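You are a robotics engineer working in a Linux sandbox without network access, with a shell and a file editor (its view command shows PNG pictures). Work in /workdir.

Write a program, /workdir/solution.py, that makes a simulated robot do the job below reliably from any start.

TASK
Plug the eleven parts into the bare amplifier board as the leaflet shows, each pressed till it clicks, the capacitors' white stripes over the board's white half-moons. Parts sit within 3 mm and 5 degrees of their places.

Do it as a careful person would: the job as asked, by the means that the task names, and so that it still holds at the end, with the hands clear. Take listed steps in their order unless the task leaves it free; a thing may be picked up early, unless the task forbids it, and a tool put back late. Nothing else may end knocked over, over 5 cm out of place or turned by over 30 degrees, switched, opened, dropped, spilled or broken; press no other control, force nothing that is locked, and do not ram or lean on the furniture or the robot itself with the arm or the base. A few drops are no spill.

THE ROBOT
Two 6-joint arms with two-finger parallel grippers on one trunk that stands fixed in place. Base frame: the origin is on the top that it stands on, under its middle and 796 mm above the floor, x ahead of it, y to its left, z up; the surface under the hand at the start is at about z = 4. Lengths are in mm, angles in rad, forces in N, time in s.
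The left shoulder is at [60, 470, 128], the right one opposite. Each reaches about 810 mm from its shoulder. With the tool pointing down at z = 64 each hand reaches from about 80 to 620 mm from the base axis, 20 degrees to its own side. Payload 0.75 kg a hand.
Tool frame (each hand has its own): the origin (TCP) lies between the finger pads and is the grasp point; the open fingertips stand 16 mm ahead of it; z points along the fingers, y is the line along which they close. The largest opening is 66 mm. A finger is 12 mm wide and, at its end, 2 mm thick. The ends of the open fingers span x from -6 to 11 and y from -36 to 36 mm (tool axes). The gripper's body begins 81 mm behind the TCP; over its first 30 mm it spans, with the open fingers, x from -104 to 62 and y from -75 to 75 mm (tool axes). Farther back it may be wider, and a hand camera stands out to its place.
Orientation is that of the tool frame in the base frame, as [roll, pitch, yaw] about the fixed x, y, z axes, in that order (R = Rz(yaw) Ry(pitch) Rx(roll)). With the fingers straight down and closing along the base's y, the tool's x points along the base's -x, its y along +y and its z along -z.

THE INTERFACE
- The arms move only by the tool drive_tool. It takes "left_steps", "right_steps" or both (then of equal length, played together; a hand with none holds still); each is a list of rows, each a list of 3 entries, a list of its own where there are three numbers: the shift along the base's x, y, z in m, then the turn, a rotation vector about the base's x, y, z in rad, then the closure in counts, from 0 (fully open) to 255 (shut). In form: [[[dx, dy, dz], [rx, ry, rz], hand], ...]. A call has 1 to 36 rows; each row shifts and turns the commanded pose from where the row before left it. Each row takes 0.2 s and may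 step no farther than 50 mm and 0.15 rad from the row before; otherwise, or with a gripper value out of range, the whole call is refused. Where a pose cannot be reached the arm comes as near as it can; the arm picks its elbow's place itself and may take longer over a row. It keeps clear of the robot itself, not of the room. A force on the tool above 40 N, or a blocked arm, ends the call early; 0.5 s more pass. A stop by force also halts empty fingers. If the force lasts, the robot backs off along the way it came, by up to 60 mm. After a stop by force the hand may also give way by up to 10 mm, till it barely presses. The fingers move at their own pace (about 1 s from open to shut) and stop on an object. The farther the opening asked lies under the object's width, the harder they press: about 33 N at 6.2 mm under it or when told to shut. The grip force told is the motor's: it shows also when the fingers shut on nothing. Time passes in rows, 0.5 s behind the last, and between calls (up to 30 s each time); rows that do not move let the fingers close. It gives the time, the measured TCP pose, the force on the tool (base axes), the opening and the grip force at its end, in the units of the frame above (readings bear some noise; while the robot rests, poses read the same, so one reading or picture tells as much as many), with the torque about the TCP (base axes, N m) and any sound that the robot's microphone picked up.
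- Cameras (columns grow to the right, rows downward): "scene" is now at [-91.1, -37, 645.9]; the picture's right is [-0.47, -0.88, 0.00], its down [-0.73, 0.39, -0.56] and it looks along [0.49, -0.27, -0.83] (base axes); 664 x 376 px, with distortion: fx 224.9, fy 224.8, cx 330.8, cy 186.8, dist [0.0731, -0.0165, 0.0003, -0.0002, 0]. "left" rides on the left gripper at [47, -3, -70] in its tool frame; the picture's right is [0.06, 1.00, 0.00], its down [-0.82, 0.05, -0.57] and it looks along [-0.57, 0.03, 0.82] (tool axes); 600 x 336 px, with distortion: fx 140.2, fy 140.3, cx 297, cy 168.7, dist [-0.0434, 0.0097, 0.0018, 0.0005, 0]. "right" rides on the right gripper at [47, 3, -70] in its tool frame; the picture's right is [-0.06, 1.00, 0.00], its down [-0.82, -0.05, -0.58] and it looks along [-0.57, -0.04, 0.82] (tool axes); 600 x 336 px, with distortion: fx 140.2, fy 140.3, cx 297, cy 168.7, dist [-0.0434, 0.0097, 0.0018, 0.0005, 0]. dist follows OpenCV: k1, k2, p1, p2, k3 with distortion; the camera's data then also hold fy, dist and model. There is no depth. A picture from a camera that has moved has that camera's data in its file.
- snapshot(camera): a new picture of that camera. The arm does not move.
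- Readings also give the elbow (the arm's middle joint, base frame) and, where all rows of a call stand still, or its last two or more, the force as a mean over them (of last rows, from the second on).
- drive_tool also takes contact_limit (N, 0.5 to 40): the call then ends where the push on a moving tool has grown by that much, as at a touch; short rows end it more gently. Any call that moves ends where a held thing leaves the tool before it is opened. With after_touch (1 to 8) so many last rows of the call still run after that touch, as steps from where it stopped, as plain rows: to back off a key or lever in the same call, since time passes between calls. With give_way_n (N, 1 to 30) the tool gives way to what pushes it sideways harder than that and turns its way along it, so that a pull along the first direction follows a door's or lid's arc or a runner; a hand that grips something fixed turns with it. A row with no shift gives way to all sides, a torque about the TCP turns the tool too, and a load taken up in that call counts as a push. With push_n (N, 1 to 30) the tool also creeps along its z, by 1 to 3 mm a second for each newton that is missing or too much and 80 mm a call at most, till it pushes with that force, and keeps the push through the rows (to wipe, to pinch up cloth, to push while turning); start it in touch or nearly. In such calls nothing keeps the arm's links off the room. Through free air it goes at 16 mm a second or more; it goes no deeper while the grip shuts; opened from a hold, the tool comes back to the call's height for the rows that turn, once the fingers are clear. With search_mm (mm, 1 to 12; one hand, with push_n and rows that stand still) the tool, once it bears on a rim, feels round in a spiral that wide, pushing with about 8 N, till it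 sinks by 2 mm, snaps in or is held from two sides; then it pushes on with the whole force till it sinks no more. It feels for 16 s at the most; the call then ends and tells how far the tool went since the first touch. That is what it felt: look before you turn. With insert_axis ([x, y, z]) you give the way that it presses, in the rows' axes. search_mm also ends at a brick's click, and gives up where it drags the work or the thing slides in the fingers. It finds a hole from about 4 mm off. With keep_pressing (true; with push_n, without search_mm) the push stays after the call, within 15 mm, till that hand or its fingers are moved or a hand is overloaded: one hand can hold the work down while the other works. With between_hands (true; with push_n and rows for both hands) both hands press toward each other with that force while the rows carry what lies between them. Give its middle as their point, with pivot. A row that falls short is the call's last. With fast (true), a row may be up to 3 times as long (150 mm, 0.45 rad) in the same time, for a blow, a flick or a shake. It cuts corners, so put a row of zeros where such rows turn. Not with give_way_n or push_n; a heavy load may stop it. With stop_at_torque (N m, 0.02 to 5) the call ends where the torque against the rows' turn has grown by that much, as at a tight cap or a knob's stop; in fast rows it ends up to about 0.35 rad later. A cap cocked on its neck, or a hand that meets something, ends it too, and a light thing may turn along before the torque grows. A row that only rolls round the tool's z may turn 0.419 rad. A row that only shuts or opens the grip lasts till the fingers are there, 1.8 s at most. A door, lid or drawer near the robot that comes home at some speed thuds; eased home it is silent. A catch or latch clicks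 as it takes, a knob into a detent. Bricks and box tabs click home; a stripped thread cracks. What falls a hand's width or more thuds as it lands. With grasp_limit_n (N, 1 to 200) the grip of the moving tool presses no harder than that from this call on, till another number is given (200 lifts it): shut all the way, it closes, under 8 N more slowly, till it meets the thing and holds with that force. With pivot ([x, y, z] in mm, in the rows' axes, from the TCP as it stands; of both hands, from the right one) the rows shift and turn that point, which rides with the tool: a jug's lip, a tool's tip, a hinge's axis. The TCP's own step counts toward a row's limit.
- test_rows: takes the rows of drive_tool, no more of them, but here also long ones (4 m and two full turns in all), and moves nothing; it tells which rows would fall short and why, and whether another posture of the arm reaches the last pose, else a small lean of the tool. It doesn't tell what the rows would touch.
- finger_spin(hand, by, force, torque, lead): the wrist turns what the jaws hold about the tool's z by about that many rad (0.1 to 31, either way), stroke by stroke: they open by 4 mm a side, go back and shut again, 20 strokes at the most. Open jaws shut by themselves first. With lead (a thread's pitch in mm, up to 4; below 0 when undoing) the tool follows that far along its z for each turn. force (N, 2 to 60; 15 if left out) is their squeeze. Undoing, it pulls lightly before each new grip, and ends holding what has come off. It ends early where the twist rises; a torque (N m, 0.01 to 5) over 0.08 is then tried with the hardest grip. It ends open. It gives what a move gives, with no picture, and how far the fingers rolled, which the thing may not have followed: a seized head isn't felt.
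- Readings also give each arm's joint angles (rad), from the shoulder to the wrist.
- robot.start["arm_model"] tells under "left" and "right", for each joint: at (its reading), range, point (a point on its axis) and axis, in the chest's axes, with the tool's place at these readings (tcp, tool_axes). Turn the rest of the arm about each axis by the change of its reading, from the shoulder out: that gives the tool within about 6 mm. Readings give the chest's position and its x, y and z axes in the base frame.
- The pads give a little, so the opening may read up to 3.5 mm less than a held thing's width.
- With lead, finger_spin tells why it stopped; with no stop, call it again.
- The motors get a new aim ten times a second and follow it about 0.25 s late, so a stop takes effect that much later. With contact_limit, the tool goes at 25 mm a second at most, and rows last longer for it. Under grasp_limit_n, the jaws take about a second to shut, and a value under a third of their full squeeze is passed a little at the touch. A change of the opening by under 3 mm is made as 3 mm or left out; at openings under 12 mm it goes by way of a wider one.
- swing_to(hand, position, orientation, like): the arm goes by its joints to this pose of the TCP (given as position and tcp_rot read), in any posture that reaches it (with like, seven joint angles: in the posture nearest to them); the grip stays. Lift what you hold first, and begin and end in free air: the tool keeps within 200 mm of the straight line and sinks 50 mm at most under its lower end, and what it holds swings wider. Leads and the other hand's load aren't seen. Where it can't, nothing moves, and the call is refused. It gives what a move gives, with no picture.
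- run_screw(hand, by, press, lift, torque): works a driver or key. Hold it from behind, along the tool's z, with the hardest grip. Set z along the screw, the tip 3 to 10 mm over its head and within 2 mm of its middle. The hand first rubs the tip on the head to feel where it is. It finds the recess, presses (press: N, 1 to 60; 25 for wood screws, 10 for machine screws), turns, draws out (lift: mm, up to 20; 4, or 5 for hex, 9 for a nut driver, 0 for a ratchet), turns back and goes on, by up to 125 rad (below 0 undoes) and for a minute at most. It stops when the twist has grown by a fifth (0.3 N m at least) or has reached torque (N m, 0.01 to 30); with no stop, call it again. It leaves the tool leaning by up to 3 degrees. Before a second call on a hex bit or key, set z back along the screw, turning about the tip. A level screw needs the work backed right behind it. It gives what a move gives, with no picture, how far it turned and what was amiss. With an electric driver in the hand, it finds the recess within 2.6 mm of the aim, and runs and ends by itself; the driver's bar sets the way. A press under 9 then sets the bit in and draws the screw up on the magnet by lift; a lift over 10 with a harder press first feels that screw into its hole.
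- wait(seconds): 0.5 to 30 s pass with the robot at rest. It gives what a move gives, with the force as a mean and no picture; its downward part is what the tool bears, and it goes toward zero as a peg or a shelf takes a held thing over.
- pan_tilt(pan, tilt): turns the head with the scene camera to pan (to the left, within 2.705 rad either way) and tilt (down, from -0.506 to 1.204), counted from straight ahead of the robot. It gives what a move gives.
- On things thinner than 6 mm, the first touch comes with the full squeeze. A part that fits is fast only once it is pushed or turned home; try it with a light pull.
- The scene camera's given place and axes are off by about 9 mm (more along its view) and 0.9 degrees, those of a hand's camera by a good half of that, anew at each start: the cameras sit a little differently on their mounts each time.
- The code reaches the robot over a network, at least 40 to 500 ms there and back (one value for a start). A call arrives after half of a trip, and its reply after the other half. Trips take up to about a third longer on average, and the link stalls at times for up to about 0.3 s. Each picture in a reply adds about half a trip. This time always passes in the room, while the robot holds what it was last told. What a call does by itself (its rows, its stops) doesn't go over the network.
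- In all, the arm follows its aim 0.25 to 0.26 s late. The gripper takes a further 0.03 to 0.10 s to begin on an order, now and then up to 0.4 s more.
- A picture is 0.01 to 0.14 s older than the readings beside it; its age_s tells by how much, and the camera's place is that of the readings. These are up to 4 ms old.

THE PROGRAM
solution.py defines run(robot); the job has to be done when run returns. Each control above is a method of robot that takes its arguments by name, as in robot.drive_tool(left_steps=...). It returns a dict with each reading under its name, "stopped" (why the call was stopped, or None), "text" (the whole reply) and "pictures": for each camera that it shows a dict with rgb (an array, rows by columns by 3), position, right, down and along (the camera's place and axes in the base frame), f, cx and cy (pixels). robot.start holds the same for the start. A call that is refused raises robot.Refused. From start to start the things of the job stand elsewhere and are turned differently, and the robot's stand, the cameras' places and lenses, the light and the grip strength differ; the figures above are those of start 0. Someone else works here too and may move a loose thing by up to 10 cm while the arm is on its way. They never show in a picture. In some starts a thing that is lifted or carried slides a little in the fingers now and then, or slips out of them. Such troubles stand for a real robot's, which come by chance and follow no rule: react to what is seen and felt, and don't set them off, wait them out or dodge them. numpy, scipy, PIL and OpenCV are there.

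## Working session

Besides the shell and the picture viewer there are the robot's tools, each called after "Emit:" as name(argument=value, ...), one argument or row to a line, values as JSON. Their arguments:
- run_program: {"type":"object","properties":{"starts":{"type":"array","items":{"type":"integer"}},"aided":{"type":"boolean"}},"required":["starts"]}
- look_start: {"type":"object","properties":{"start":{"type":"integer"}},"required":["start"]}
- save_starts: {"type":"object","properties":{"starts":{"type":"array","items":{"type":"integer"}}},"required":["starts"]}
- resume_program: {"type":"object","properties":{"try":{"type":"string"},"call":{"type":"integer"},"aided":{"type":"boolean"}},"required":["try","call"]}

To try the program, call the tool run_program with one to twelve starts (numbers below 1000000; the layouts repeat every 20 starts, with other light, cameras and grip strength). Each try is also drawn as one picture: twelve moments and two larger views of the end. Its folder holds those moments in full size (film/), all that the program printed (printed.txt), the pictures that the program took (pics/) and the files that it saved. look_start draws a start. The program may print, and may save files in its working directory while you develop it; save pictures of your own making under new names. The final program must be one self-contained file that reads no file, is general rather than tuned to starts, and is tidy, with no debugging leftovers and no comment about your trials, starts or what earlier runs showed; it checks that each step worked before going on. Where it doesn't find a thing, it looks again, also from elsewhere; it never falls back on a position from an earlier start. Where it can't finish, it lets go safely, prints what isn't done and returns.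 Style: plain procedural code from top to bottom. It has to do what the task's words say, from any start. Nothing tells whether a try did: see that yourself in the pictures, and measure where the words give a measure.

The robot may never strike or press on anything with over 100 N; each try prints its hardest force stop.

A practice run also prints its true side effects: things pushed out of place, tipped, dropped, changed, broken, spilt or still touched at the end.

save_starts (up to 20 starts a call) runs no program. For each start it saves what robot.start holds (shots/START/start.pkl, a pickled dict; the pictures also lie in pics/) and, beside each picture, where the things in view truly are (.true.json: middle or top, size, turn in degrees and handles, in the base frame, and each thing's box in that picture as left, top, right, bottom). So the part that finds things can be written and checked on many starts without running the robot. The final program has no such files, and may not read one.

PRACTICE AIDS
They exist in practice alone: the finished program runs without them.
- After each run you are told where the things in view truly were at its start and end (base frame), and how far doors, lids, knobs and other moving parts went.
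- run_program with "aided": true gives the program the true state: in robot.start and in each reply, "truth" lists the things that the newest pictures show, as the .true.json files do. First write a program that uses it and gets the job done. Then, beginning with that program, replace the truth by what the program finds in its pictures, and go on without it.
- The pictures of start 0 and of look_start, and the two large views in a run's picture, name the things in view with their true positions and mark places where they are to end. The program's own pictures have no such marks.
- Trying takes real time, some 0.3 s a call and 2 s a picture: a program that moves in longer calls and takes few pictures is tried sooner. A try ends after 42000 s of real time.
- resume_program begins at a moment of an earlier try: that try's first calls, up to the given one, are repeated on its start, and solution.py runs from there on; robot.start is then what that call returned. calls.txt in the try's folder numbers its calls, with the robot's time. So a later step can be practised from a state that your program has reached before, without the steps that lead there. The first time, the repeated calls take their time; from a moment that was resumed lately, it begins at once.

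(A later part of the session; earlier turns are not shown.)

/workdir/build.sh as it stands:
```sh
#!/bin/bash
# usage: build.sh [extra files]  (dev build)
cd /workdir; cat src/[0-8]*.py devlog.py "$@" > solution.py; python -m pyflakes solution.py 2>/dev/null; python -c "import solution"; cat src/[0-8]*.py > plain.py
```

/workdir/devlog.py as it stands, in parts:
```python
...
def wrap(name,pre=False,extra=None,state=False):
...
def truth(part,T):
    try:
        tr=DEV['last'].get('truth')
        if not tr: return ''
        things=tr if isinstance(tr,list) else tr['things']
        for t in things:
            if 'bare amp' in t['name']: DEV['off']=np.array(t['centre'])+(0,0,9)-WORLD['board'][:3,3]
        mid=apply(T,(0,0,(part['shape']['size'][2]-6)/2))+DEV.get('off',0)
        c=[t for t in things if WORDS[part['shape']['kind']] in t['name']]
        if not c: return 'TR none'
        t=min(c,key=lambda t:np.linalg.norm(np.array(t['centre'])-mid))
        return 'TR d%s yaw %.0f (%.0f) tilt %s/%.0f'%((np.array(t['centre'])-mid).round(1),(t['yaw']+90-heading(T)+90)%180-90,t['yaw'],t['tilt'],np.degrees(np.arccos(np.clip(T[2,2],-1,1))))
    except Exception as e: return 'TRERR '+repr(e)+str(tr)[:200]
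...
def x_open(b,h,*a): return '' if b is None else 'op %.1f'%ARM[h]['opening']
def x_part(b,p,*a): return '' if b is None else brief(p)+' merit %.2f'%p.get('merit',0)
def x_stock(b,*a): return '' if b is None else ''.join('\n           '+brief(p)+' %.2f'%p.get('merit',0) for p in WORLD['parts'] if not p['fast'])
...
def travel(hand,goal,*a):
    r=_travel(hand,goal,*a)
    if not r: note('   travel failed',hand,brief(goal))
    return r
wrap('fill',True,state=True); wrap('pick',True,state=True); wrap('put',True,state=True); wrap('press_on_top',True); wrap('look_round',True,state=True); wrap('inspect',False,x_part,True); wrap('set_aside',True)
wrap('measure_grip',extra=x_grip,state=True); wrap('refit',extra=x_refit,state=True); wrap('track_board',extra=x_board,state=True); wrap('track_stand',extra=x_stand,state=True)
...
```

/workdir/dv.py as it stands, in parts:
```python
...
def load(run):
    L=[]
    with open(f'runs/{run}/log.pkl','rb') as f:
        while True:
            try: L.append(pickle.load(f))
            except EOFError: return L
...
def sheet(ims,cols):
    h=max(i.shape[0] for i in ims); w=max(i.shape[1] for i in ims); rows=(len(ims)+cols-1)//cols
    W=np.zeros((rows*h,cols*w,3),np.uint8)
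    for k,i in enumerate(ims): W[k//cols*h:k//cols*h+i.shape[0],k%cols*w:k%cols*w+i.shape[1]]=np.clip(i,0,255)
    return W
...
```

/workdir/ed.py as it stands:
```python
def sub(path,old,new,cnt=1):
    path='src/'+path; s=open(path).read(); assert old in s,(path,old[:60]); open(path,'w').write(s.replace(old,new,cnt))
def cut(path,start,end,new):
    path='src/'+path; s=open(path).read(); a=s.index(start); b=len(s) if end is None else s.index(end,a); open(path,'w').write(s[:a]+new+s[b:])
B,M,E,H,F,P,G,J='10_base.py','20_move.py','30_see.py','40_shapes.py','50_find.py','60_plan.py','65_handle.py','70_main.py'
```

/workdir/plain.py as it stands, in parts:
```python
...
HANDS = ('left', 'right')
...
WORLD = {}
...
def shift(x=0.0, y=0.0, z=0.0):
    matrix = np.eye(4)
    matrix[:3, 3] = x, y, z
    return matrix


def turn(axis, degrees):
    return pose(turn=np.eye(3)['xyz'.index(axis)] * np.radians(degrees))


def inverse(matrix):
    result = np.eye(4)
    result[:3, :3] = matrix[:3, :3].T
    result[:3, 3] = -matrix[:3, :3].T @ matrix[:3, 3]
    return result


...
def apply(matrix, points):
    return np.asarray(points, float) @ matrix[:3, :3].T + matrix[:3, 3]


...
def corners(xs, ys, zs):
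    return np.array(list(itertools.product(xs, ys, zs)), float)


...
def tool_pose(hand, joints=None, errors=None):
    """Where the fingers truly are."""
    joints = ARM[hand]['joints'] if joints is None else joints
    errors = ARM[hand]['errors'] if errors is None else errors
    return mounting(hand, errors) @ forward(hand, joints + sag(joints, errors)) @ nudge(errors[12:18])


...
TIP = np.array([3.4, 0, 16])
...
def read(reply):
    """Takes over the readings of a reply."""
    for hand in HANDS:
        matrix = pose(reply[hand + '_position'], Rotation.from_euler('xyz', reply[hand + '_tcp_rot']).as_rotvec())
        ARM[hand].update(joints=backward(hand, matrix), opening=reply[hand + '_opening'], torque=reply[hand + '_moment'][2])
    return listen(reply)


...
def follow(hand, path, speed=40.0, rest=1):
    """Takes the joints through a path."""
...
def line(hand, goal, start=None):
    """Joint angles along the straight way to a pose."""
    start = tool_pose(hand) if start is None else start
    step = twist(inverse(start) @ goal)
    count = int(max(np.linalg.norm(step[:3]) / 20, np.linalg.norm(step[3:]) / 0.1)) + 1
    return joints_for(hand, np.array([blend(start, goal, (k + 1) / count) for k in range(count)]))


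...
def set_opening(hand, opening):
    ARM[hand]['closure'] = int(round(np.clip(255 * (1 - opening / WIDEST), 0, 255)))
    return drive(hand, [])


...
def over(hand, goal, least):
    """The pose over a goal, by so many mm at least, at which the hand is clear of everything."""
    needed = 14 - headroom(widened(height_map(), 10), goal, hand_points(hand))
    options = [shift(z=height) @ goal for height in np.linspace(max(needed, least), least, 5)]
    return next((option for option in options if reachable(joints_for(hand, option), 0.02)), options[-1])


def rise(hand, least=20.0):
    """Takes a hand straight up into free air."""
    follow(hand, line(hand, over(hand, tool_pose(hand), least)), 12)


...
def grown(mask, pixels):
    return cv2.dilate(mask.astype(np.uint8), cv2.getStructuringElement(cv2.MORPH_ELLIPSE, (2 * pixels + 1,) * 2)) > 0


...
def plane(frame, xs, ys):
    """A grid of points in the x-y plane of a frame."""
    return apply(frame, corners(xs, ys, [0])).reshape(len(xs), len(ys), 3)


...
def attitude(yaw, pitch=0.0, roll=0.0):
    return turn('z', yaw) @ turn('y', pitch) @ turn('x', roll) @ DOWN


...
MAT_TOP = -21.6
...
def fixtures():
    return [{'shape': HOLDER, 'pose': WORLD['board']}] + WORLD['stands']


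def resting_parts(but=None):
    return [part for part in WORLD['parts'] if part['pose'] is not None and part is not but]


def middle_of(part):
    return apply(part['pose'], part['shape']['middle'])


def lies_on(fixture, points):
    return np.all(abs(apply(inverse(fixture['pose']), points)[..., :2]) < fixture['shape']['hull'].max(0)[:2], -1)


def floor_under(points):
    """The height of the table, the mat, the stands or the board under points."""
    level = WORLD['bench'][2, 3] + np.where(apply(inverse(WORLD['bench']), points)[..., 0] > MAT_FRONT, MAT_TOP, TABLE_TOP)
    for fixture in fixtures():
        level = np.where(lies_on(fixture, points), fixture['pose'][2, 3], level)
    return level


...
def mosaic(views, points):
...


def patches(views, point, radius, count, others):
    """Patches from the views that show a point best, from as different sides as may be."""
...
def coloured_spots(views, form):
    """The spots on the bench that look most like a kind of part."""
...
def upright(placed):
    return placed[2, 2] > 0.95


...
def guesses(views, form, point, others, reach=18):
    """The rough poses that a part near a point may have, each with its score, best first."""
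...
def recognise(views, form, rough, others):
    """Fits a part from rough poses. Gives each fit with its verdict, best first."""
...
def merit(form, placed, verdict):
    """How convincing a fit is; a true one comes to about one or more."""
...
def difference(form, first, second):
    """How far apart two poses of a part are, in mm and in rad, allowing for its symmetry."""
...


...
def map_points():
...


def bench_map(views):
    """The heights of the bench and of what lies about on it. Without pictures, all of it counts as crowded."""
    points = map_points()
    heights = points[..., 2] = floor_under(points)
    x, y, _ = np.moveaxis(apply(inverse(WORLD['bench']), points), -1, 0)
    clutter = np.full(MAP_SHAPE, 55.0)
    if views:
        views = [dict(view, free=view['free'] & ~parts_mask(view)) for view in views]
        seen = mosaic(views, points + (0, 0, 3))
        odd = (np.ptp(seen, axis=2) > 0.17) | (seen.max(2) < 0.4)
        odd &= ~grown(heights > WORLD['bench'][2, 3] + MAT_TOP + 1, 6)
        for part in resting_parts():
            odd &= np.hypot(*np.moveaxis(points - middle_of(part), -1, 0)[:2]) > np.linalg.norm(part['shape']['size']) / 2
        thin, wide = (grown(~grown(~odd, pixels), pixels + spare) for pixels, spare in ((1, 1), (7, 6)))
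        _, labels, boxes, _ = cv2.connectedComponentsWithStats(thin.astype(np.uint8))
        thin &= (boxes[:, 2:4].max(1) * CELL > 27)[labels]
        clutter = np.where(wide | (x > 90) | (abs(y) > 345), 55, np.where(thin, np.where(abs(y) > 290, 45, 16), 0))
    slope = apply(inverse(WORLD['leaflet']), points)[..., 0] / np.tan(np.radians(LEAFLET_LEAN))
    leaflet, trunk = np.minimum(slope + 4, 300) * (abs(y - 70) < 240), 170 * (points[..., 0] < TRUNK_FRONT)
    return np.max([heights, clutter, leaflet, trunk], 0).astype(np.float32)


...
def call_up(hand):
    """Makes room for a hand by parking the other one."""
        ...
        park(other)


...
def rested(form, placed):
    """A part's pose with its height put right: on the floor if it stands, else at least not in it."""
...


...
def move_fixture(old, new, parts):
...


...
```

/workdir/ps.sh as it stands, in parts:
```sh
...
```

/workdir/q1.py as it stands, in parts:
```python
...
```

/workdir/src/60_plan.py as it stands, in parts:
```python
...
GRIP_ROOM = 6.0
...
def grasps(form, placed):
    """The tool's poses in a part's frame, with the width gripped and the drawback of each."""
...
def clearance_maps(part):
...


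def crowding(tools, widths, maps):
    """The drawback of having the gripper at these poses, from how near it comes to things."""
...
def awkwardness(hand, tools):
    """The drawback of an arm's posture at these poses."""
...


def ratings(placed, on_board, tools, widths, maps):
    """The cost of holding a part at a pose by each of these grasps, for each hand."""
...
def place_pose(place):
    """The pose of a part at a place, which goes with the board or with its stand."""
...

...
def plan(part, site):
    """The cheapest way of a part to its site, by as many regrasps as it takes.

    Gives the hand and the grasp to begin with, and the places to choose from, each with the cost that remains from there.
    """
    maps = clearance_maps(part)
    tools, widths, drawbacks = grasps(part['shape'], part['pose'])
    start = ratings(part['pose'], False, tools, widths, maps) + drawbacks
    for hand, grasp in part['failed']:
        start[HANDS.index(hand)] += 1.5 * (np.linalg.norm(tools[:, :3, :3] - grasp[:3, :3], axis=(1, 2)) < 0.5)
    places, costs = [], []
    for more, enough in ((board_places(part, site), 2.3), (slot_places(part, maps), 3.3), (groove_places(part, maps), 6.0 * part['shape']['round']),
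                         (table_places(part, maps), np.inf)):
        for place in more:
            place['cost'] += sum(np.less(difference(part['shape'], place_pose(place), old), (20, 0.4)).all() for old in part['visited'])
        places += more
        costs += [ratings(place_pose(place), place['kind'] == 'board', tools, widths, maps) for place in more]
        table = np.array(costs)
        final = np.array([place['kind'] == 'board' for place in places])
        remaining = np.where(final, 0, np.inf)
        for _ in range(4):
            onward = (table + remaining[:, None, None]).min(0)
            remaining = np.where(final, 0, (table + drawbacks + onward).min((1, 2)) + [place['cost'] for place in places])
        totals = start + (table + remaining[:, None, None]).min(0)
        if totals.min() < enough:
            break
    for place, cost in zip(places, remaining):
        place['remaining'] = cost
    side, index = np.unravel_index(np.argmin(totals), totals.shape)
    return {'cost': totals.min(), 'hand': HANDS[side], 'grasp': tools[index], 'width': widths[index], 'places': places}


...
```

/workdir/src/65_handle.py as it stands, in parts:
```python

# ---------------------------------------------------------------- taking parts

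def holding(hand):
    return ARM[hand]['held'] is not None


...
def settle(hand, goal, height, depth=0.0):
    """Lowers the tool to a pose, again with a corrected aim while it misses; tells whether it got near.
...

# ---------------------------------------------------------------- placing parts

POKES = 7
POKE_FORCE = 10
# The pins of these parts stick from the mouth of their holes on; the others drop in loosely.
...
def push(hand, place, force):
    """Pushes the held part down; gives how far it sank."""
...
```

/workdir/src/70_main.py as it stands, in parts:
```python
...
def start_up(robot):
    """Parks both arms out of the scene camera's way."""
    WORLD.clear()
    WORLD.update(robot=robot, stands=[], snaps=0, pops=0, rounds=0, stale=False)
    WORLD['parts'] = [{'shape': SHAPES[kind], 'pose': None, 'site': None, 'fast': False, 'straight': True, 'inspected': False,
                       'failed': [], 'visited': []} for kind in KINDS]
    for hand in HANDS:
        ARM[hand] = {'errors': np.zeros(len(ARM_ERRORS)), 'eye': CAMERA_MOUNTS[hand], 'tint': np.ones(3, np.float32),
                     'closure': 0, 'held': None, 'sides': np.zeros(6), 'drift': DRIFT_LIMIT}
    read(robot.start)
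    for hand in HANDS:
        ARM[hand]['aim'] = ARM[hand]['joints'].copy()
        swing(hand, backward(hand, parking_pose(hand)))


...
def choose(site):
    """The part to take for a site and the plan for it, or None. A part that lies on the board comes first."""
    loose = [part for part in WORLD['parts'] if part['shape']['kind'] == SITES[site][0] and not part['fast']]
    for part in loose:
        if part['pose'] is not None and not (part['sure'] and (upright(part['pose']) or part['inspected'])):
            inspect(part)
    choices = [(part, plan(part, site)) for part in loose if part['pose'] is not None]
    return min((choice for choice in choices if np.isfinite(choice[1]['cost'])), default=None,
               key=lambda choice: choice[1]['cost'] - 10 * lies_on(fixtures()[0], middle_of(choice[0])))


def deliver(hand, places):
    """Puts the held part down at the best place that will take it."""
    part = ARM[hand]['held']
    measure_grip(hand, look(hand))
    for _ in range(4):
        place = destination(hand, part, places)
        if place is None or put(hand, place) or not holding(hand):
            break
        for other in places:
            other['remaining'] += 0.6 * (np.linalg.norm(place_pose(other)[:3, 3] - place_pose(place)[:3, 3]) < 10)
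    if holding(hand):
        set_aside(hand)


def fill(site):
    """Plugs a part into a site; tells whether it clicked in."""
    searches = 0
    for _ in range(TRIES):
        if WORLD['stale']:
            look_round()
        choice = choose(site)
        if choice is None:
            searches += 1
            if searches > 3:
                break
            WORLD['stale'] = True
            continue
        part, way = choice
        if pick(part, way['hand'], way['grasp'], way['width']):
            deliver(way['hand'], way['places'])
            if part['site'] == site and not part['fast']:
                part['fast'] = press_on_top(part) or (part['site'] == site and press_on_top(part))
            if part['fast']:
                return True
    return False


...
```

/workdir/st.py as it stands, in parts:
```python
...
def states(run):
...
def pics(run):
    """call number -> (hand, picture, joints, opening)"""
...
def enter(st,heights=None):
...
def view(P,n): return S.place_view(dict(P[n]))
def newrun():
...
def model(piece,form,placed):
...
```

```bash
cd /workdir && python - <<'EOF'
from ed import *
sub(P,"""        for place in more:
            place['cost'] += sum(np.less(difference(part['shape'], place_pose(place), old), (20, 0.4)).all() for old in part['visited'])
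""","""        for place, old in itertools.product(more, part['visited'] + [part['pose']]):
            place['cost'] += np.less(difference(part['shape'], place_pose(place), old), (20, 0.4)).all()
""")
import json,glob,numpy as np
for s in range(20):
    th={}
    for f in glob.glob(f'shots/{s}/pics/*.true.json')+glob.glob(f'shots/{s}/*.true.json'):
        d=json.load(open(f)); d=d['things'] if isinstance(d,dict) else d
        for t in d: th[(t['name'],tuple(t.get('centre',t.get('top',[0]))))]=t
    T=list(th.values())
    if s==0: print([t['name'] for t in T]); print(T[0])
    b=[t for t in T if 'bare amp' in t['name']]
    if not b: print(s,'no board'); continue
    b=b[0]; a=np.radians(b['yaw']+90); R=np.array([[np.cos(a),np.sin(a)],[-np.sin(a),np.cos(a)]]); loc=lambda t:(R@(np.array(t['centre'][:2])-b['centre'][:2])).round(0)
    o='%d B%s y%d'%(s,b['centre'][:2],b['yaw']+90)
    for t in T:
        if 'pink' in t['name']: o+=' pink%s y%d'%(loc(t),t['yaw']-b['yaw'])
    for t in T:
        if t.get('tilt',0)>20 and any(w in t['name'] for w in ('capac','relay','termin','choke','transf','cooling')):
            l=loc(t)
            if l[0]>-80: o+=' | %s%s z%d y%d t%d'%(t['name'][:9],l,t['centre'][2],t['yaw']-b['yaw'],t['tilt'])
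    print(o)
EOF
./build.sh
```

```text
['bare amplifier board in its holder', 'yellow transformer', 'tall black striped capacitor', 'tall black striped capacitor', 'upright cooling block', 'copper choke coil', 'red film capacitor', 'short blue striped capacitor', 'orange speaker relay', 'orange speaker relay', 'green terminal block', 'green terminal block', 'amplifier leaflet', 'pink slotted parts stand', 'red test probe', 'black test probe']
{'name': 'bare amplifier board in its holder', 'centre': [357.0, -105.0, 16.0], 'size': [192.0, 122.0, 23.0], 'yaw': -90.0, 'tilt': 0, 'foot_top_z': [4.0, 27.0], 'box': [158, 68, 276, 144]}
0 B[357.0, -105.0] y0 pink[  0. 200.] y0 | short blu[ 70. 154.] z11 y206 t90
1 B[357.0, -105.0] y0 pink[  0. 200.] y0 | short blu[-62. 116.] z11 y180 t90
2 B[357.0, -105.0] y0 pink[  0. 200.] y0 | tall blac[-75. 190.] z12 y-35 t99
3 B[357.0, -205.0] y0 pink[  0. 200.] y0
4 B[357.0, -105.0] y0 pink[  0. 200.] y0 | red film [-25. 110.] z10 y-13 t90 | short blu[ 28. 116.] z10 y-11 t90 | green ter[-71. 176.] z10 y185 t90
5 B[357.0, -105.0] y0 pink[  0. 200.] y0 | short blu[ 31. 116.] z10 y-7 t90
6 B[357.0, -105.0] y0 pink[  0. 200.] y0 | red film [-78. 172.] z8 y269 t90
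7 B[357.0, -155.0] y0 pink[  0. 200.] y0 | red film [ 70. 142.] z12 y0 t69
8 B[357.0, -205.0] y0 | red film [-74. 260.] z9 y-2 t105 | green ter[-61. 116.] z10 y72 t90
9 B[357.0, -105.0] y0 pink[  0. 200.] y0 | short blu[  6. 115.] z11 y83 t90 | green ter[-74. 228.] z9 y0 t106
10 B[357.0, -105.0] y0 pink[  0. 200.] y0 | red film [-76. 194.] z9 y-23 t100 | short blu[ 63. 117.] z11 y87 t90
11 B[359.0, -96.0] y-2 pink[ -9. 191.] y2 | short blu[ 64. 174.] z11 y12 t90
12 B[357.0, -105.0] y0 pink[ -3. 194.] y-1
13 B[357.0, -155.0] y0 pink[  0. 200.] y0
14 B[357.0, -105.0] y0 pink[  0. 200.] y0 | short blu[ 33. 117.] z11 y93 t90
15 B[357.0, -105.0] y0 pink[  0. 200.] y0 | tall blac[ 57. 115.] z13 y-20 t90
16 B[357.0, -105.0] y0 pink[  0. 200.] y0 | short blu[ -2. 117.] z11 y94 t90
17 B[357.0, -155.0] y0 pink[  0. 200.] y0 | green ter[-75. 109.] z9 y213 t78
18 B[361.0, -115.0] y0 pink[ -4. 210.] y0
19 B[357.0, -105.0] y0 pink[  0. 200.] y0 | short blu[  1. 110.] z11 y80 t90 | green ter[-76. 134.] z6 y10 t90
```

```bash
cd /workdir && ./ps.sh 014_start115 | tail -9; ./ps.sh 014_start104 | tail -24 | cut -c1-110; ./ps.sh 014_start110 | tail -7;  ./ps.sh 014_start114 | tail -7; ./tq.sh 014_start115 450 640 "inspect|plan|> pick|miss|open|refit" | head -50
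```

```text
325 679s blue/0/r MISS
335 704s blue/0/r >bo: 5.9 5.0 SNAP B16
359 751s coole/0/r >bo: 6.6 1.1 SNAP B16
382 800s trans/0/l >bo: 6.4 6.5 1.5 B16 B21 SNAP B26
420 898s tall/0/r >bo: 5.5 3.9 B16 B16 B21 B26 B26 TOP: B16 B21 SNAP B26
463 990s tall/90/r MISS
483 1064s tall/91/r MISS LOOK
539 1233s tall/90/l >gr: LOOK
614 1477s tall/91/r MISS LOOK
203 380s relay/0/l >bo: 6.4 5.5 5.5 4.4 B16 SNAP B21
247 476s film/92/r MISS
269 536s film/90/r MISS
292 599s film/91/l MISS
312 653s film/91/l MISS
332 700s film/91/r MISS
355 761s film/91/l >ta:
383 825s film/89/l >sl: 3.9 -0.0
407 865s film/0/r >bo: 5.4 4.7 B16 B21 SNAP B26
434 913s choke/0/r >bo: 6.3 1.1 SNAP B16
463 970s blue/89/l >gr:
489 1035s blue/91/r MISS
502 1083s blue/91/l >gr:
527 1142s blue/91/r MISS
539 1182s blue/91/l >gr:
562 1229s blue/91/r MISS
573 1269s blue/91/l >sl: 3.0 2.7 0.1
602 1329s blue/0/r MISS
617 1366s blue/0/r >bo: 4.7 5.4 B16 B21 B26 STOP B30 TOP: SNAP B16
659 1439s coole/0/r >bo: 6.4 1.2 B16 SNAP B21
689 1500s trans/91/r >sl: 5.4 0.4
714 1551s trans/0/r >bo: 6.2 1.0 B16 SNAP B21
737 1594s tall/0/r >bo: 5.2 4.6 B16 B21 TOP: SNAP B16 B16 B21 B26 STOP B30
784 1673s tall/0/r MISS
268 607s film/89/r >sl: 3.5 3.6 0.3
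296 666s film/0/r >bo: 6.0 3.2 SNAP
318 706s choke/0/r >bo: 6.3 1.0 B16 B21 B26 TOP: B16 SNAP B21 LOOK LOOK LOOK
465 1009s coole/0/r >bo: 6.1 1.5 B16 SNAP B21
489 1064s trans/0/l >bo: 5.8 1.1 B16 SNAP B21
514 1116s tall/0/r >bo: 5.5 4.7 B16 SNAP B21
540 1168s tall/0/r >bo: 4.5 3.4 SNAP B16 LOOK LOOK LOOK
151 297s relay/0/l >bo: 5.8 4.8 B16 SNAP B21
181 354s film/0/r >bo: 5.2 4.6 SNAP
204 404s choke/0/r >bo: 6.0 1.0 SNAP B16 LOOK LOOK LOOK
329 636s coole/0/r >bo: 6.1 1.3 B16 SNAP B21
354 689s trans/0/l >bo: 5.9 5.2 0.3 SNAP B16
381 752s tall/0/r >bo: 4.8 2.6 SNAP B16
404 799s tall/0/r >bo: 5.2 4.6 B16 SNAP B21 LOOK LOOK LOOK
451 open 10.00 op 10.6
456 miss [-0.9 -0.6 -0.4]
463 plan tall @T[397.5 0.4 12.6]/90/-79 10 = plan(10.33 right w18) 
463 > pick tall @T[397.5 0.4 12.6]/90/-79 right T[-10.8 -5.5 23.9]/59/27 18.00
464 open 24.00 op 24.4
467 refit True [-0.1 -0.1 0.2] [-5 -0.3 -1.4]TR d[-1.8 0.8 2.2] yaw -87 (-79) tilt 90/91 g2.72 m0.63
469 refit True [0.4 0.6 0.8] [-0.9 0.6 -0.4]TR d[-2.2 0.3 1.6] yaw -86 (-79) tilt 90/92 g2.12 m0.57
470 miss [0.7 2.7 5.2]
471 miss [3.1 1 8]
472 miss [0.2 3.4 10.6]
473 miss [0.3 5.4 10.3]
483 inspect tall @T[397.3 -0.1 11.4]/91/-80 = None tall @T[397.3 -0.1 11.4]/91/-80 merit 1.04
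483 plan tall @T[397.3 -0.1 11.4]/91/-80 10 = plan(10.12 right w18) 
483 > pick tall @T[397.3 -0.1 11.4]/91/-80 right T[-3.5 -11.6 23.9]/59/73 18.00
485 open 24.00 op 24.4
487 refit True [0.2 0.8 0] [1.7 -0.3 -0.2]TR d[-2.9 0.6 3.6] yaw -89 (-80) tilt 90/91 g2.94 m0.46
489 refit True [0.6 0.3 0.3] [1.9 1 0.7]TR d[-3.5 0.2 3.5] yaw -89 (-80) tilt 90/92 g2.08 m0.66
490 miss [2.6 0.3 6.6]
491 miss [0.7 2.7 9.6]
492 miss [4.9 -0.4 10]
493 miss [0.4 4.4 11.7]
505 inspect tall @T[396.6 -0.1 11.6]/89/-75 = None tall @T[396.6 -0.1 11.6]/89/-75 merit 0.96
505 plan tall @T[396.6 -0.1 11.6]/89/-75 10 = plan(inf left w18) 
539 refit tall @T[397.2 0.4 12]/90/-79 [15] 0.60 [0.5 0.5 0.3] [-2.8 0.3 -2.5]TR d[-2.1 -1.1 1.3] yaw -88 (-78) tilt 90/90 g2.66 m0.51
539 plan tall @T[397.2 0.4 12]/90/-79 10 = plan(7.24 left w18) 
539 > pick tall @T[397.2 0.4 12]/90/-79 left T[-10.6 -6.4 20.6]/75/-148 18.00
540 open 24.00 op 23.8
542 refit True [-1 -1.2 -0.2] [-2.4 -1.2 1.1]TR d[-1 -0.2 1.4] yaw 90 (-78) tilt 90/90 g2.96 m0.81
544 refit True [0.1 -0.4 0.1] [-2.4 -1.1 0]TR d[-1.2 0.2 1.2] yaw 89 (-78) tilt 90/89 g2.61 m0.92
545 miss [0.8 -0.2 0.1]
546 open 0 op 16.5
554 miss [0.5 -0.4 -2]
556 open 28.70 op 28.4
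579 inspect tall @None = None tall @None merit 1.36
614 plan tall @T[322.9 152.2 24.5]/91/179 10 = plan(3.17 right w18) 
614 > pick tall @T[322.9 152.2 24.5]/91/179 right T[-4.1 -11.9 16.1]/135/71 18.00
616 open 34.00 op 33.7
618 refit True [-0.4 1.5 0.8] [1.8 0.4 -0.8]TR d[-1.7 -2.8 0.8] yaw -89 (179) tilt 90/93 g1.57 m0.87
620 refit False [0 0 0] [0 0 0]TR d[-1.7 -2.8 0.8] yaw -89 (179) tilt 90/93 g1.22 m0.75
```

```bash
cd /workdir && cat q3.py; cat > q10.py <<'EOF'
from st import *
import sys
# top-down mosaic of the gap region at given take_stock: RUN:k
ims=[]
for a in sys.argv[1:]:
    run,k=a.split(':'); ST=[s for s in states(run) if s[0]=='take_stock']; P=pics(run); st=ST[int(k)]; newrun(); enter(st)
    ns=[n for n in P if st[1]-60<n<=st[1]]
    views=[view(P,n) for n in ns[-15:]]
    pts=S.plane(S.WORLD['bench'],np.arange(110,-110,-.6),np.arange(360,60,-.6)); pts[...,2]=13
    ims.append(np.clip(S.mosaic(views,pts)*230,0,255).astype(np.uint8))
cv2.imwrite('k5.png',sheet(ims,3)[...,::-1])
EOF
python q10.py 014_start110:0 014_start114:0 014_start115:0 014_start104:0 014_start100:0 014_start111:0
```

```text
from st import *
out=[]
for run,pt in (('014_start110',(424,7,10)),('014_start114',(387,16,10))):
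    ST=[s for s in states(run) if s[0]=='take_stock']; P=pics(run); st=ST[0]; newrun(); enter(st); pt=np.array(pt,float)
    views=[view(P,n) for n in P if n<=st[1]]
    ps=S.patches(views,pt,50,5,[])
    out+=[cv2.resize(np.clip(p['colours']*230,0,255).astype(np.uint8),(260,260),interpolation=cv2.INTER_CUBIC) for p in ps]
cv2.imwrite('k4.png',sheet(out,5)[...,::-1])
```

View /workdir/k5.png

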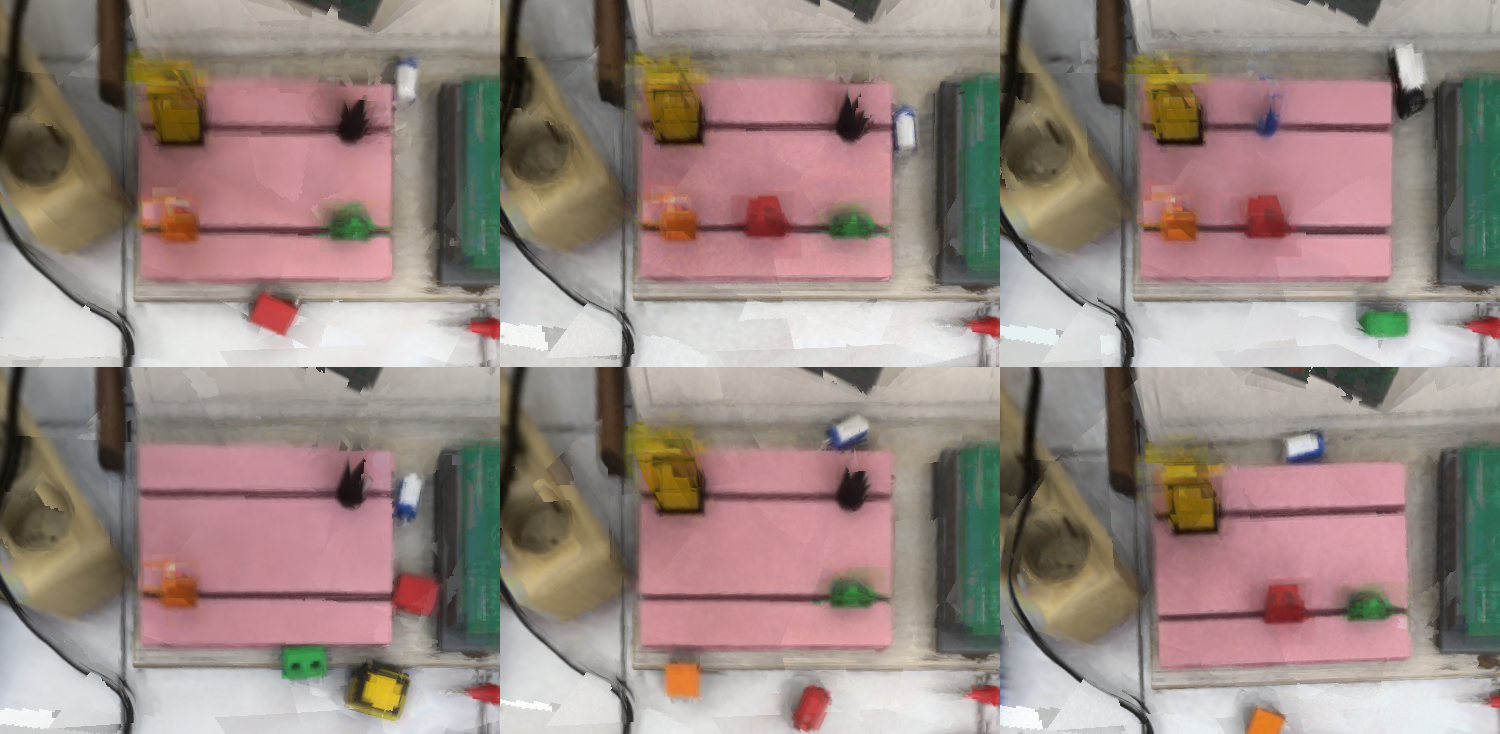

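```bash
cd /workdir && cat > q11.py <<'EOF'
from st import *
import sys
for run,n,kind in (('110',340,'blue'),('115',463,'tall'),('104',247,'film'),('104',463,'blue'),('105',256,'blue'),('109',400,'blue'),('116',287,'blue'),('119',269,'blue'),('100',356,'blue'),('111',308,'blue')):
    ST=states('014_start'+run); H=[s for s in ST if s[0]=='fill' and s[1]<=n][-1][4]
    st=[s for s in ST if s[1]>=n and s[0] in('pick','look_round')][0]; out=[]
    for mv in ((0,0),(0,10),(0,16),(-20,0),(-35,0)):
        newrun(); enter(st,H)
        part=[p for p in S.WORLD['parts'] if p['shape']['kind'].startswith(kind) and not p['fast'] and p['pose'] is not None and not S.upright(p['pose'])][-1]
        part['pose']=S.rested(part['shape'],part['pose']); sd=S.WORLD['stands'][0]
        if mv==(0,0): loc=S.apply(S.inverse(sd['pose']),S.middle_of(part)).round(0)
        sd['pose']=S.move_fixture(sd['pose'],sd['pose']@S.shift(*mv),[p for p in S.resting_parts() if S.lies_on(sd,S.middle_of(p))])
        maps=S.clearance_maps(part); tools,widths,dr=S.grasps(part['shape'],part['pose'])
        r=S.ratings(part['pose'],False,tools,widths,maps)+dr; out.append('%s: %.1f'%(mv,r.min()))
    print(run,kind,loc,*out)
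EOF
python q11.py
```

```text
Traceback (most recent call last):
  File "/workdir/q11.py", line 8, in <module>
    part=[p for p in S.WORLD['parts'] if p['shape']['kind'].startswith(kind) and not p['fast'] and p['pose'] is not None and not S.upright(p['pose'])][-1]
         ~~~~~~~~~~~~~~~~~~~~~~~~~~~~~~~~~~~~~~~~~~~~~~~~~~~~~~~~~~~~~~~~~~~~~~~~~~~~~~~~~~~~~~~~~~~~~~~~~~~~~~~~~~~~~~~~~~~~~~~~~~~~~~~~~~~~~~~~~~~~~^^^^
IndexError: list index out of range
```

```bash
cd /workdir && grep -E "inspect|plan blue" runs/014_start110/trace.txt | grep blue | cut -c1-150; sed -i "s/('110',340,'blue')/('110',352,'blue')/; s/s\[0\] in('pick','look_round')\]/s[0] in('pick','look_round','inspect') and any(p['shape']['kind'].startswith(kind) and p['pose'] is not None for p in s[3]['parts'])]/" q11.py; python q11.py
```

```text
395  862.9   - inspect blue @T[424.1   6.9   9.8]/88/81 = None blue @T[424.1   6.9   9.8]/88/81 merit 1.04
395  862.9   - plan blue @T[424.1   6.9   9.8]/88/81 6 = plan(inf left w13) 
430  934.2   - plan blue @T[423.9   7.4  10. ]/89/84 6 = plan(inf left w13) 
465 1009.0   - plan blue @T[423.8   7.8  10.1]/89/86 6 = plan(inf left w13) 
564 1209.1   - plan blue @T[423.8   7.8  10.1]/89/86 6 = plan(inf left w13) 
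598 1277.0   - plan blue @T[423.7   7.9  10.1]/89/85 6 = plan(inf left w13) 
633 1351.6   - plan blue @T[423.8   7.9  10.2]/89/85 6 = plan(inf left w13) 
667 1427.3   - plan blue @T[423.6   7.9  10.3]/89/86 6 = plan(inf left w13) 
110 blue [ 58. -86.  -5.] (0, 0): inf (0, 10): inf (0, 16): inf (-20, 0): inf (-35, 0): inf
115 tall [ 60. -89.  -3.] (0, 0): 6.2 (0, 10): 6.2 (0, 16): 6.2 (-20, 0): 6.2 (-35, 0): 6.2
104 film [-27. -88.  -6.] (0, 0): 1.9 (0, 10): 1.9 (0, 16): 1.9 (-20, 0): 1.9 (-35, 0): 1.9
104 blue [ 34. -84.  -6.] (0, 0): 2.5 (0, 10): 2.3 (0, 16): 2.3 (-20, 0): 2.5 (-35, 0): 2.5
105 blue [ 34. -84.  -6.] (0, 0): 2.5 (0, 10): 2.5 (0, 16): 2.5 (-20, 0): 2.5 (-35, 0): 2.5
109 blue [  3. -85.  -5.] (0, 0): 1.9 (0, 10): 1.8 (0, 16): 1.8 (-20, 0): 1.9 (-35, 0): 1.9
116 blue [ -4. -82.  -5.] (0, 0): 2.5 (0, 10): 2.5 (0, 16): 2.5 (-20, 0): 2.5 (-35, 0): 2.5
119 blue [  1. -87.  -6.] (0, 0): 0.9 (0, 10): 0.9 (0, 16): 0.9 (-20, 0): 0.9 (-35, 0): 0.9
100 blue [ 72. -49.  -5.] (0, 0): 2.9 (0, 10): 2.9 (0, 16): 4.2 (-20, 0): 3.2 (-35, 0): 3.4
111 blue [ 72. -16.  -5.] (0, 0): 2.4 (0, 10): 2.4 (0, 16): 2.4 (-20, 0): 2.1 (-35, 0): 2.1
```

```bash
cd /workdir && python - <<'EOF'
from ed import *
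sub(F,"    return np.max([heights, clutter, leaflet, trunk], 0)","    return np.max([np.minimum(heights, WORLD['bench'][2, 3] + MAT_TOP), clutter, leaflet, trunk], 0)")
sub(F,"The heights of the bench and of what lies about on it. Without","The heights of the bench and of the clutter on it. Without")
s=open('q11.py').read()
s=s.replace("        newrun(); enter(st,H)\n","        newrun(); enter(st,H); fl=S.floor_under(S.map_points()); hh=S.WORLD['heights']; near=S.grown(fl>10,3); hh[near&(hh<27)]=3.5\n")
open('q11.py','w').write(s)
EOF
./build.sh; python q11.py; python q1.py 014_start110 396 blue
```

```text
110 blue [ 58. -86.  -5.] (0, 0): inf (0, 10): inf (0, 16): inf (-20, 0): 6.6 (-35, 0): 6.6
115 tall [ 60. -89.  -3.] (0, 0): 6.2 (0, 10): 4.4 (0, 16): 4.4 (-20, 0): 4.4 (-35, 0): 4.4
104 film [-27. -88.  -6.] (0, 0): 1.9 (0, 10): 1.6 (0, 16): 1.6 (-20, 0): 1.9 (-35, 0): 1.9
104 blue [ 34. -84.  -6.] (0, 0): 2.5 (0, 10): 1.6 (0, 16): 1.6 (-20, 0): 2.5 (-35, 0): 2.5
105 blue [ 34. -84.  -6.] (0, 0): 2.5 (0, 10): 1.6 (0, 16): 1.6 (-20, 0): 2.3 (-35, 0): 1.6
109 blue [  3. -85.  -5.] (0, 0): 1.9 (0, 10): 1.4 (0, 16): 1.4 (-20, 0): 1.9 (-35, 0): 1.9
116 blue [ -4. -82.  -5.] (0, 0): 2.5 (0, 10): 1.4 (0, 16): 1.4 (-20, 0): 2.5 (-35, 0): 2.5
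119 blue [  1. -87.  -6.] (0, 0): 0.9 (0, 10): 0.6 (0, 16): 0.6 (-20, 0): 0.9 (-35, 0): 0.9
100 blue [ 72. -49.  -5.] (0, 0): 2.8 (0, 10): 2.8 (0, 16): 3.6 (-20, 0): 2.1 (-35, 0): 2.1
111 blue [ 72. -16.  -5.] (0, 0): 2.4 (0, 10): 2.4 (0, 16): 2.4 (-20, 0): 1.9 (-35, 0): 1.9
track_board 398
[[  0.03   0.04  -1.   424.12]
 [  0.22   0.98   0.04   6.85]
 [  0.98  -0.22   0.02   9.85]] [435.03 -30.97   3.6 ] [ 354.19 -102.05   24.9 ] [array([351.74,  91.71,  15.83]), array([ 353.19, -301.77,   15.8 ])]
left 1878 915 69 [-7.71 -7.61 -7.5  -7.44 -6.28]
  z [ 0.24 -0.01 -0.97] y [-0.04 -1.   -0.  ] 13.0 [np.float32(-6.3), np.float32(-9.5), np.float32(-13.0), np.float32(-18.3)]
  z [ 0.48 -0.02 -0.88] y [ 0.04  1.   -0.  ] 13.0 [np.float32(-7.4), np.float32(-11.3), np.float32(-14.4), np.float32(-19.1)]
  z [ 0.24 -0.01 -0.97] y [-0.04 -1.   -0.  ] 13.0 [np.float32(-7.5), np.float32(-11.3), np.float32(-17.0), np.float32(-18.5)]
right 1878 842 51 [-7.71 -7.61 -7.5  -7.44 -6.28]
  z [ 0.24 -0.01 -0.97] y [-0.04 -1.   -0.  ] 13.0 [np.float32(-6.3), np.float32(-9.5), np.float32(-13.0), np.float32(-18.3)]
  z [ 0.48 -0.02 -0.88] y [ 0.04  1.   -0.  ] 13.0 [np.float32(-7.4), np.float32(-11.3), np.float32(-14.4), np.float32(-19.1)]
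  z [ 0.24 -0.01 -0.97] y [-0.04 -1.   -0.  ] 13.0 [np.float32(-7.5), np.float32(-11.3), np.float32(-17.0), np.float32(-18.5)]
[[ 4  4  4  4  4  4  4  4  4  4  4  4  4  4  4  4  4]
 [ 4  4  4  4  4  4  4  4  4  4  4  4  4  4  4  4  4]
 [ 4  4  4  4  4  4  4  4  4  4  4  4  4  4  4  4  4]
 [ 4  4  4  4  4  4  4  4  4  4  4  4  4  4  4  4  4]
 [ 4  4  4  4  4  4  4  4  4  4  4  4  4  4  4  4  4]
 [ 4  4  4  4  4  4  4  4  4  4  4  4  4  4  4  4  4]
 [ 4  4  4  4  4  4  4  4  4  4  4  4  4  4  4  4  4]
 [16 16 16 16  4  4  4  4  4  4  4  4 25 25 25 25 25]
 [16 16 16 16  4  4  4  4  4  4  4  4 25 25 25 25 25]
 [16 16 16 16 16  4  4  4  4  4  4  4 25 25 25 25 25]
 [16 16 16 16 16  4  4  4  4  4  4  4 25 25 25 25 25]
 [16 16 16 16 16  4  4  4  4  4  4  4 25 25 25 25 25]
 [16 16 16 16 16  4  4  4  4  4  4  4 25 25 25 25 25]]
```

```bash
cd /workdir && python - <<'EOF'
s=open('q11.py').read()
s=s.replace("for mv in ((0,0),(0,10),(0,16),(-20,0),(-35,0)):","for mv in ((0,0,0),(0,0,15),(0,8,15),(0,8,22),(-20,0,15),(-20,8,15)):").replace("mv==(0,0)","mv==(0,0,0)").replace("S.shift(*mv)","S.shift(*mv[:2])")
s=s.replace("        maps=S.clear","        S.WORLD['board']=S.move_fixture(S.WORLD['board'],S.WORLD['board']@S.shift(0,-mv[2]),[p for p in S.resting_parts() if p['site'] is not None])\n        maps=S.clear")
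s=s.replace("out.append('%s: %.1f'%(mv,r.min()))","h,g=np.unravel_index(r.argmin(),r.shape); T=part['pose']@tools[g]; out.append('%.1f(%.1f l%d w%d)'%(r.min(),S.crowding(T[None],widths[g:g+1],maps)[0],np.degrees(np.arccos(-T[2,2])),widths[g]))")
open('q11.py','w').write(s)
EOF
python q11.py
```

```text
110 blue [ 58. -86.  -5.] inf(inf l90 w13) 6.4(5.2 l26 w13) 1.5(0.6 l15 w13) 1.5(0.6 l15 w13) 1.0(0.1 l30 w13) 1.0(0.0 l15 w13)
115 tall [ 60. -89.  -3.] 6.2(3.5 l19 w37) 3.3(2.5 l14 w18) 1.0(0.1 l14 w18) 0.9(0.0 l29 w18) 1.0(0.1 l14 w18) 1.0(0.1 l14 w18)
104 film [-27. -88.  -6.] 1.9(0.1 l2 w25) 1.6(0.1 l2 w25) 1.4(0.1 l2 w25) 1.4(0.1 l2 w25) 1.6(0.1 l2 w25) 1.4(0.1 l2 w25)
104 blue [ 34. -84.  -6.] 2.5(0.3 l8 w28) 2.5(0.3 l14 w28) 1.3(0.6 l0 w13) 1.3(0.6 l0 w13) 2.5(0.3 l14 w28) 1.3(0.6 l0 w13)
105 blue [ 34. -84.  -6.] 2.5(0.3 l9 w28) 2.1(0.6 l7 w28) 1.5(0.6 l0 w13) 1.5(0.6 l0 w13) 2.1(0.6 l7 w28) 1.5(0.6 l0 w13)
109 blue [  3. -85.  -5.] 1.9(0.3 l7 w28) 1.9(0.3 l7 w28) 0.9(0.3 l0 w13) 0.9(0.3 l0 w13) 1.9(0.3 l7 w28) 0.9(0.3 l0 w13)
116 blue [ -4. -82.  -5.] 2.5(1.0 l4 w28) 2.5(1.0 l4 w28) 1.4(0.1 l4 w28) 1.4(0.1 l4 w28) 2.5(1.0 l4 w28) 1.4(0.1 l4 w28)
119 blue [  1. -87.  -6.] 0.9(0.3 l15 w13) 0.6(0.1 l14 w13) 0.5(0.0 l0 w13) 0.5(0.0 l0 w13) 0.6(0.1 l14 w13) 0.5(0.0 l0 w13)
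100 blue [ 72. -49.  -5.] 2.8(0.3 l29 w28) 2.8(0.3 l29 w28) 2.7(0.1 l29 w28) 2.7(0.1 l29 w28) 2.0(0.3 l30 w28) 1.9(0.3 l30 w28)
111 blue [ 72. -16.  -5.] 2.4(0.3 l30 w28) 2.4(0.3 l30 w28) 2.4(0.3 l30 w28) 2.4(0.3 l30 w28) 1.9(0.3 l30 w28) 1.9(0.3 l30 w28)
```

```bash
cd /workdir && cat > p9.py <<'EOF'
from ed import *
sub(G,"""

# ---------------------------------------------------------------- placing parts
""",'''

def shove(fixture, side):
    """Pushes a stand or the board's holder a little way with the shut fingertips, from its side at this angle.

    The aim leads the tool by 12 mm at most, so the soft arm gives up where something holds against it.
    """
    frame = fixture['pose'] @ turn('z', side)
    edge, away = apply(turn('z', -side), fixture['shape']['hull'])[:, 0].max(), -frame[:3, 0]
    options = corners(range(-45, 46, 15), range(0, 360, 90), (0, -20, 20))
    goals = np.array([frame @ shift(edge + 12, along, -6) @ attitude(yaw) @ turn('y', pitch) @ shift(*-TIP) for along, yaw, pitch in options])
    costs = np.array([awkwardness(hand, goals) for hand in HANDS]) + (options[:, 0] / 40) ** 2 + abs(options[:, 2]) / 100 \\
        + crowding(goals, np.full(len(goals), -GRIP_ROOM), clearance_maps(None))
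    if costs.min() > 4:
        return
    which, index = np.unravel_index(np.argmin(costs), costs.shape)
    hand, goal, gone = HANDS[which], goals[index], 0.0
    call_up(hand)
    set_opening(hand, 0)
    if travel(hand, over(hand, goal, 25)) and settle(hand, goal, 12):
        for _ in range(6):
            follow(hand, line(hand, shift(*away * min(gone + 12, SHOVE + 4)) @ goal), 4.5)
            before, gone = gone, (tool_pose(hand) - goal)[:3, 3] @ away
            if not before + 1 < gone < SHOVE - 2:
                break
        follow(hand, line(hand, shift(*away * (gone - 4)) @ goal), 4.5)
    rise(hand)


def make_room(part):
    """Pushes off the holder and the stands where they hem a part in, twice each at most; tells whether there was any to push."""
    pushed = False
    for number, fixture in enumerate(fixtures()):
        x, y, _ = apply(inverse(fixture['pose']), middle_of(part))
        beyond = np.abs((x, y)) - fixture['shape']['hull'].max(0)[:2]
        if 0 < beyond.max() < 28 and WORLD['shoves'].count(number) < 2:
            WORLD['shoves'].append(number)
            shove(fixture, 90 * np.sign(y) if beyond[1] > beyond[0] else 180 * (x < 0))
            part['failed'], WORLD['stale'], pushed = [], True, True
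    return pushed


# ---------------------------------------------------------------- placing parts
''')
sub(G,"""# ---------------------------------------------------------------- taking parts
""","""# ---------------------------------------------------------------- taking parts

SHOVE = 21.0  # a third of it is the way up to the touch

""")
sub(P,"""    return {'cost': totals.min(), 'hand': HANDS[side], 'grasp': tools[index], 'width': widths[index], 'places': places}""",
"""    return {'cost': totals.min(), 'hand': HANDS[side], 'grasp': tools[index], 'width': widths[index], 'places': places,
            'cramped': start.min() > 3}""")
sub(P,"""    Gives the hand and the grasp to begin with, and the places to choose from, each with the cost that remains from there.
""","""    Gives the hand and the grasp to begin with, the places to choose from, each with the cost that remains from there, and
    whether the part is hard to get at.
""")
sub(J,"rounds=0, stale=False","rounds=0, stale=False, shoves=[]")
cut(J,"    choices = [(part, plan","def deliver",'''    return min(((part, plan(part, site)) for part in loose if part['pose'] is not None), default=(None, None),
               key=lambda choice: choice[1]['cost'] - 10 * lies_on(fixtures()[0], middle_of(choice[0])))


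''')
sub(J,"The part to take for a site and the plan for it, or None.","The part to take for a site and the plan for it, or None for both.")
sub(J,"""        choice = choose(site)
        if choice is None:
""","""        part, way = choose(site)
        if part is not None and (way['cramped'] or len(part['failed']) > 1) and make_room(part):
            continue
        if part is None or np.isinf(way['cost']):
""")
sub(J,"        part, way = choice\n","")
s=open('devlog.py').read(); s=s.replace("wrap('set_aside',True)","wrap('set_aside',True); wrap('shove',True)"); open('devlog.py','w').write(s)
EOF
python p9.py && ./build.sh && cat > r3.py <<'EOF'
from st import *
import sys,time
run,k,x,y=sys.argv[1].split(':'); ST=[s for s in states(run) if s[0]=='take_stock']; P=pics(run); st=ST[int(k)]; newrun(); enter(st)
nxt=[s for s in states(run) if s[0]=='fill' and s[1]>=st[1]][0]
ns=[n for n in P if st[1]-90<n<=st[1]]
views=[view(P,n) for n in (ns if k=='0' else ns[-15:])]; enter(nxt if k=='0' else st)
part=[p for p in S.WORLD['parts'] if p['pose'] is None][0]; form=part['shape']; others=S.fixtures()+S.resting_parts(); Bi=S.inverse(S.WORLD['board'])
spots=S.coloured_spots(views,form); print(form['kind'],len(spots))
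for i,sp in enumerate(spots[:6]+[S.apply(S.WORLD['board'],(float(x),float(y),0))]):
    t=time.time(); rough=S.guesses(views,form,sp,others)
    if not rough: continue
    fits=S.recognise(views,form,[p for p,_ in rough],others); T=Bi@fits[0][0]; v=fits[0][1]
    print(i,S.apply(Bi,sp).round(0),'%.2f'%rough[0][1],S.apply(T,form['middle']).round(0),T[:3,2],'merit %.2f'%S.merit(form,*fits[0]),v[:2]/v[2],v[2],'%.1fs'%(time.time()-t))
ps=S.patches(views,S.apply(fits[0][0],form['middle']),22,5,others); out=[]
for p in ps: out+=[cv2.resize(i,(200,200)) for i in model(p,form,fits[0][0])]
cv2.imwrite('k4.png',sheet(out,6)[...,::-1])
EOF
python r3.py 014_start114:0:33:117; python r3.py 014_start114:2:33:117
```

```text
blue capacitor 1
0 [ -90. -320.  -26.] 0.61 [ -95. -337.  -19.] [-0.98  0.13  0.12] merit -0.02 [0.73 0.97] 569.1707763671875 0.8s
1 [ 33. 117.   0.] 0.88 [ 30. 117. -15.] [-1.   -0.06 -0.01] merit 1.27 [2.92 0.38] 1256.8986511230469 2.1s
blue capacitor 0
0 [ 33. 117.   0.] 0.83 [ 31. 117. -15.] [-1.   -0.06 -0.02] merit 1.26 [2.89 0.36] 1197.617530822754 1.9s
```

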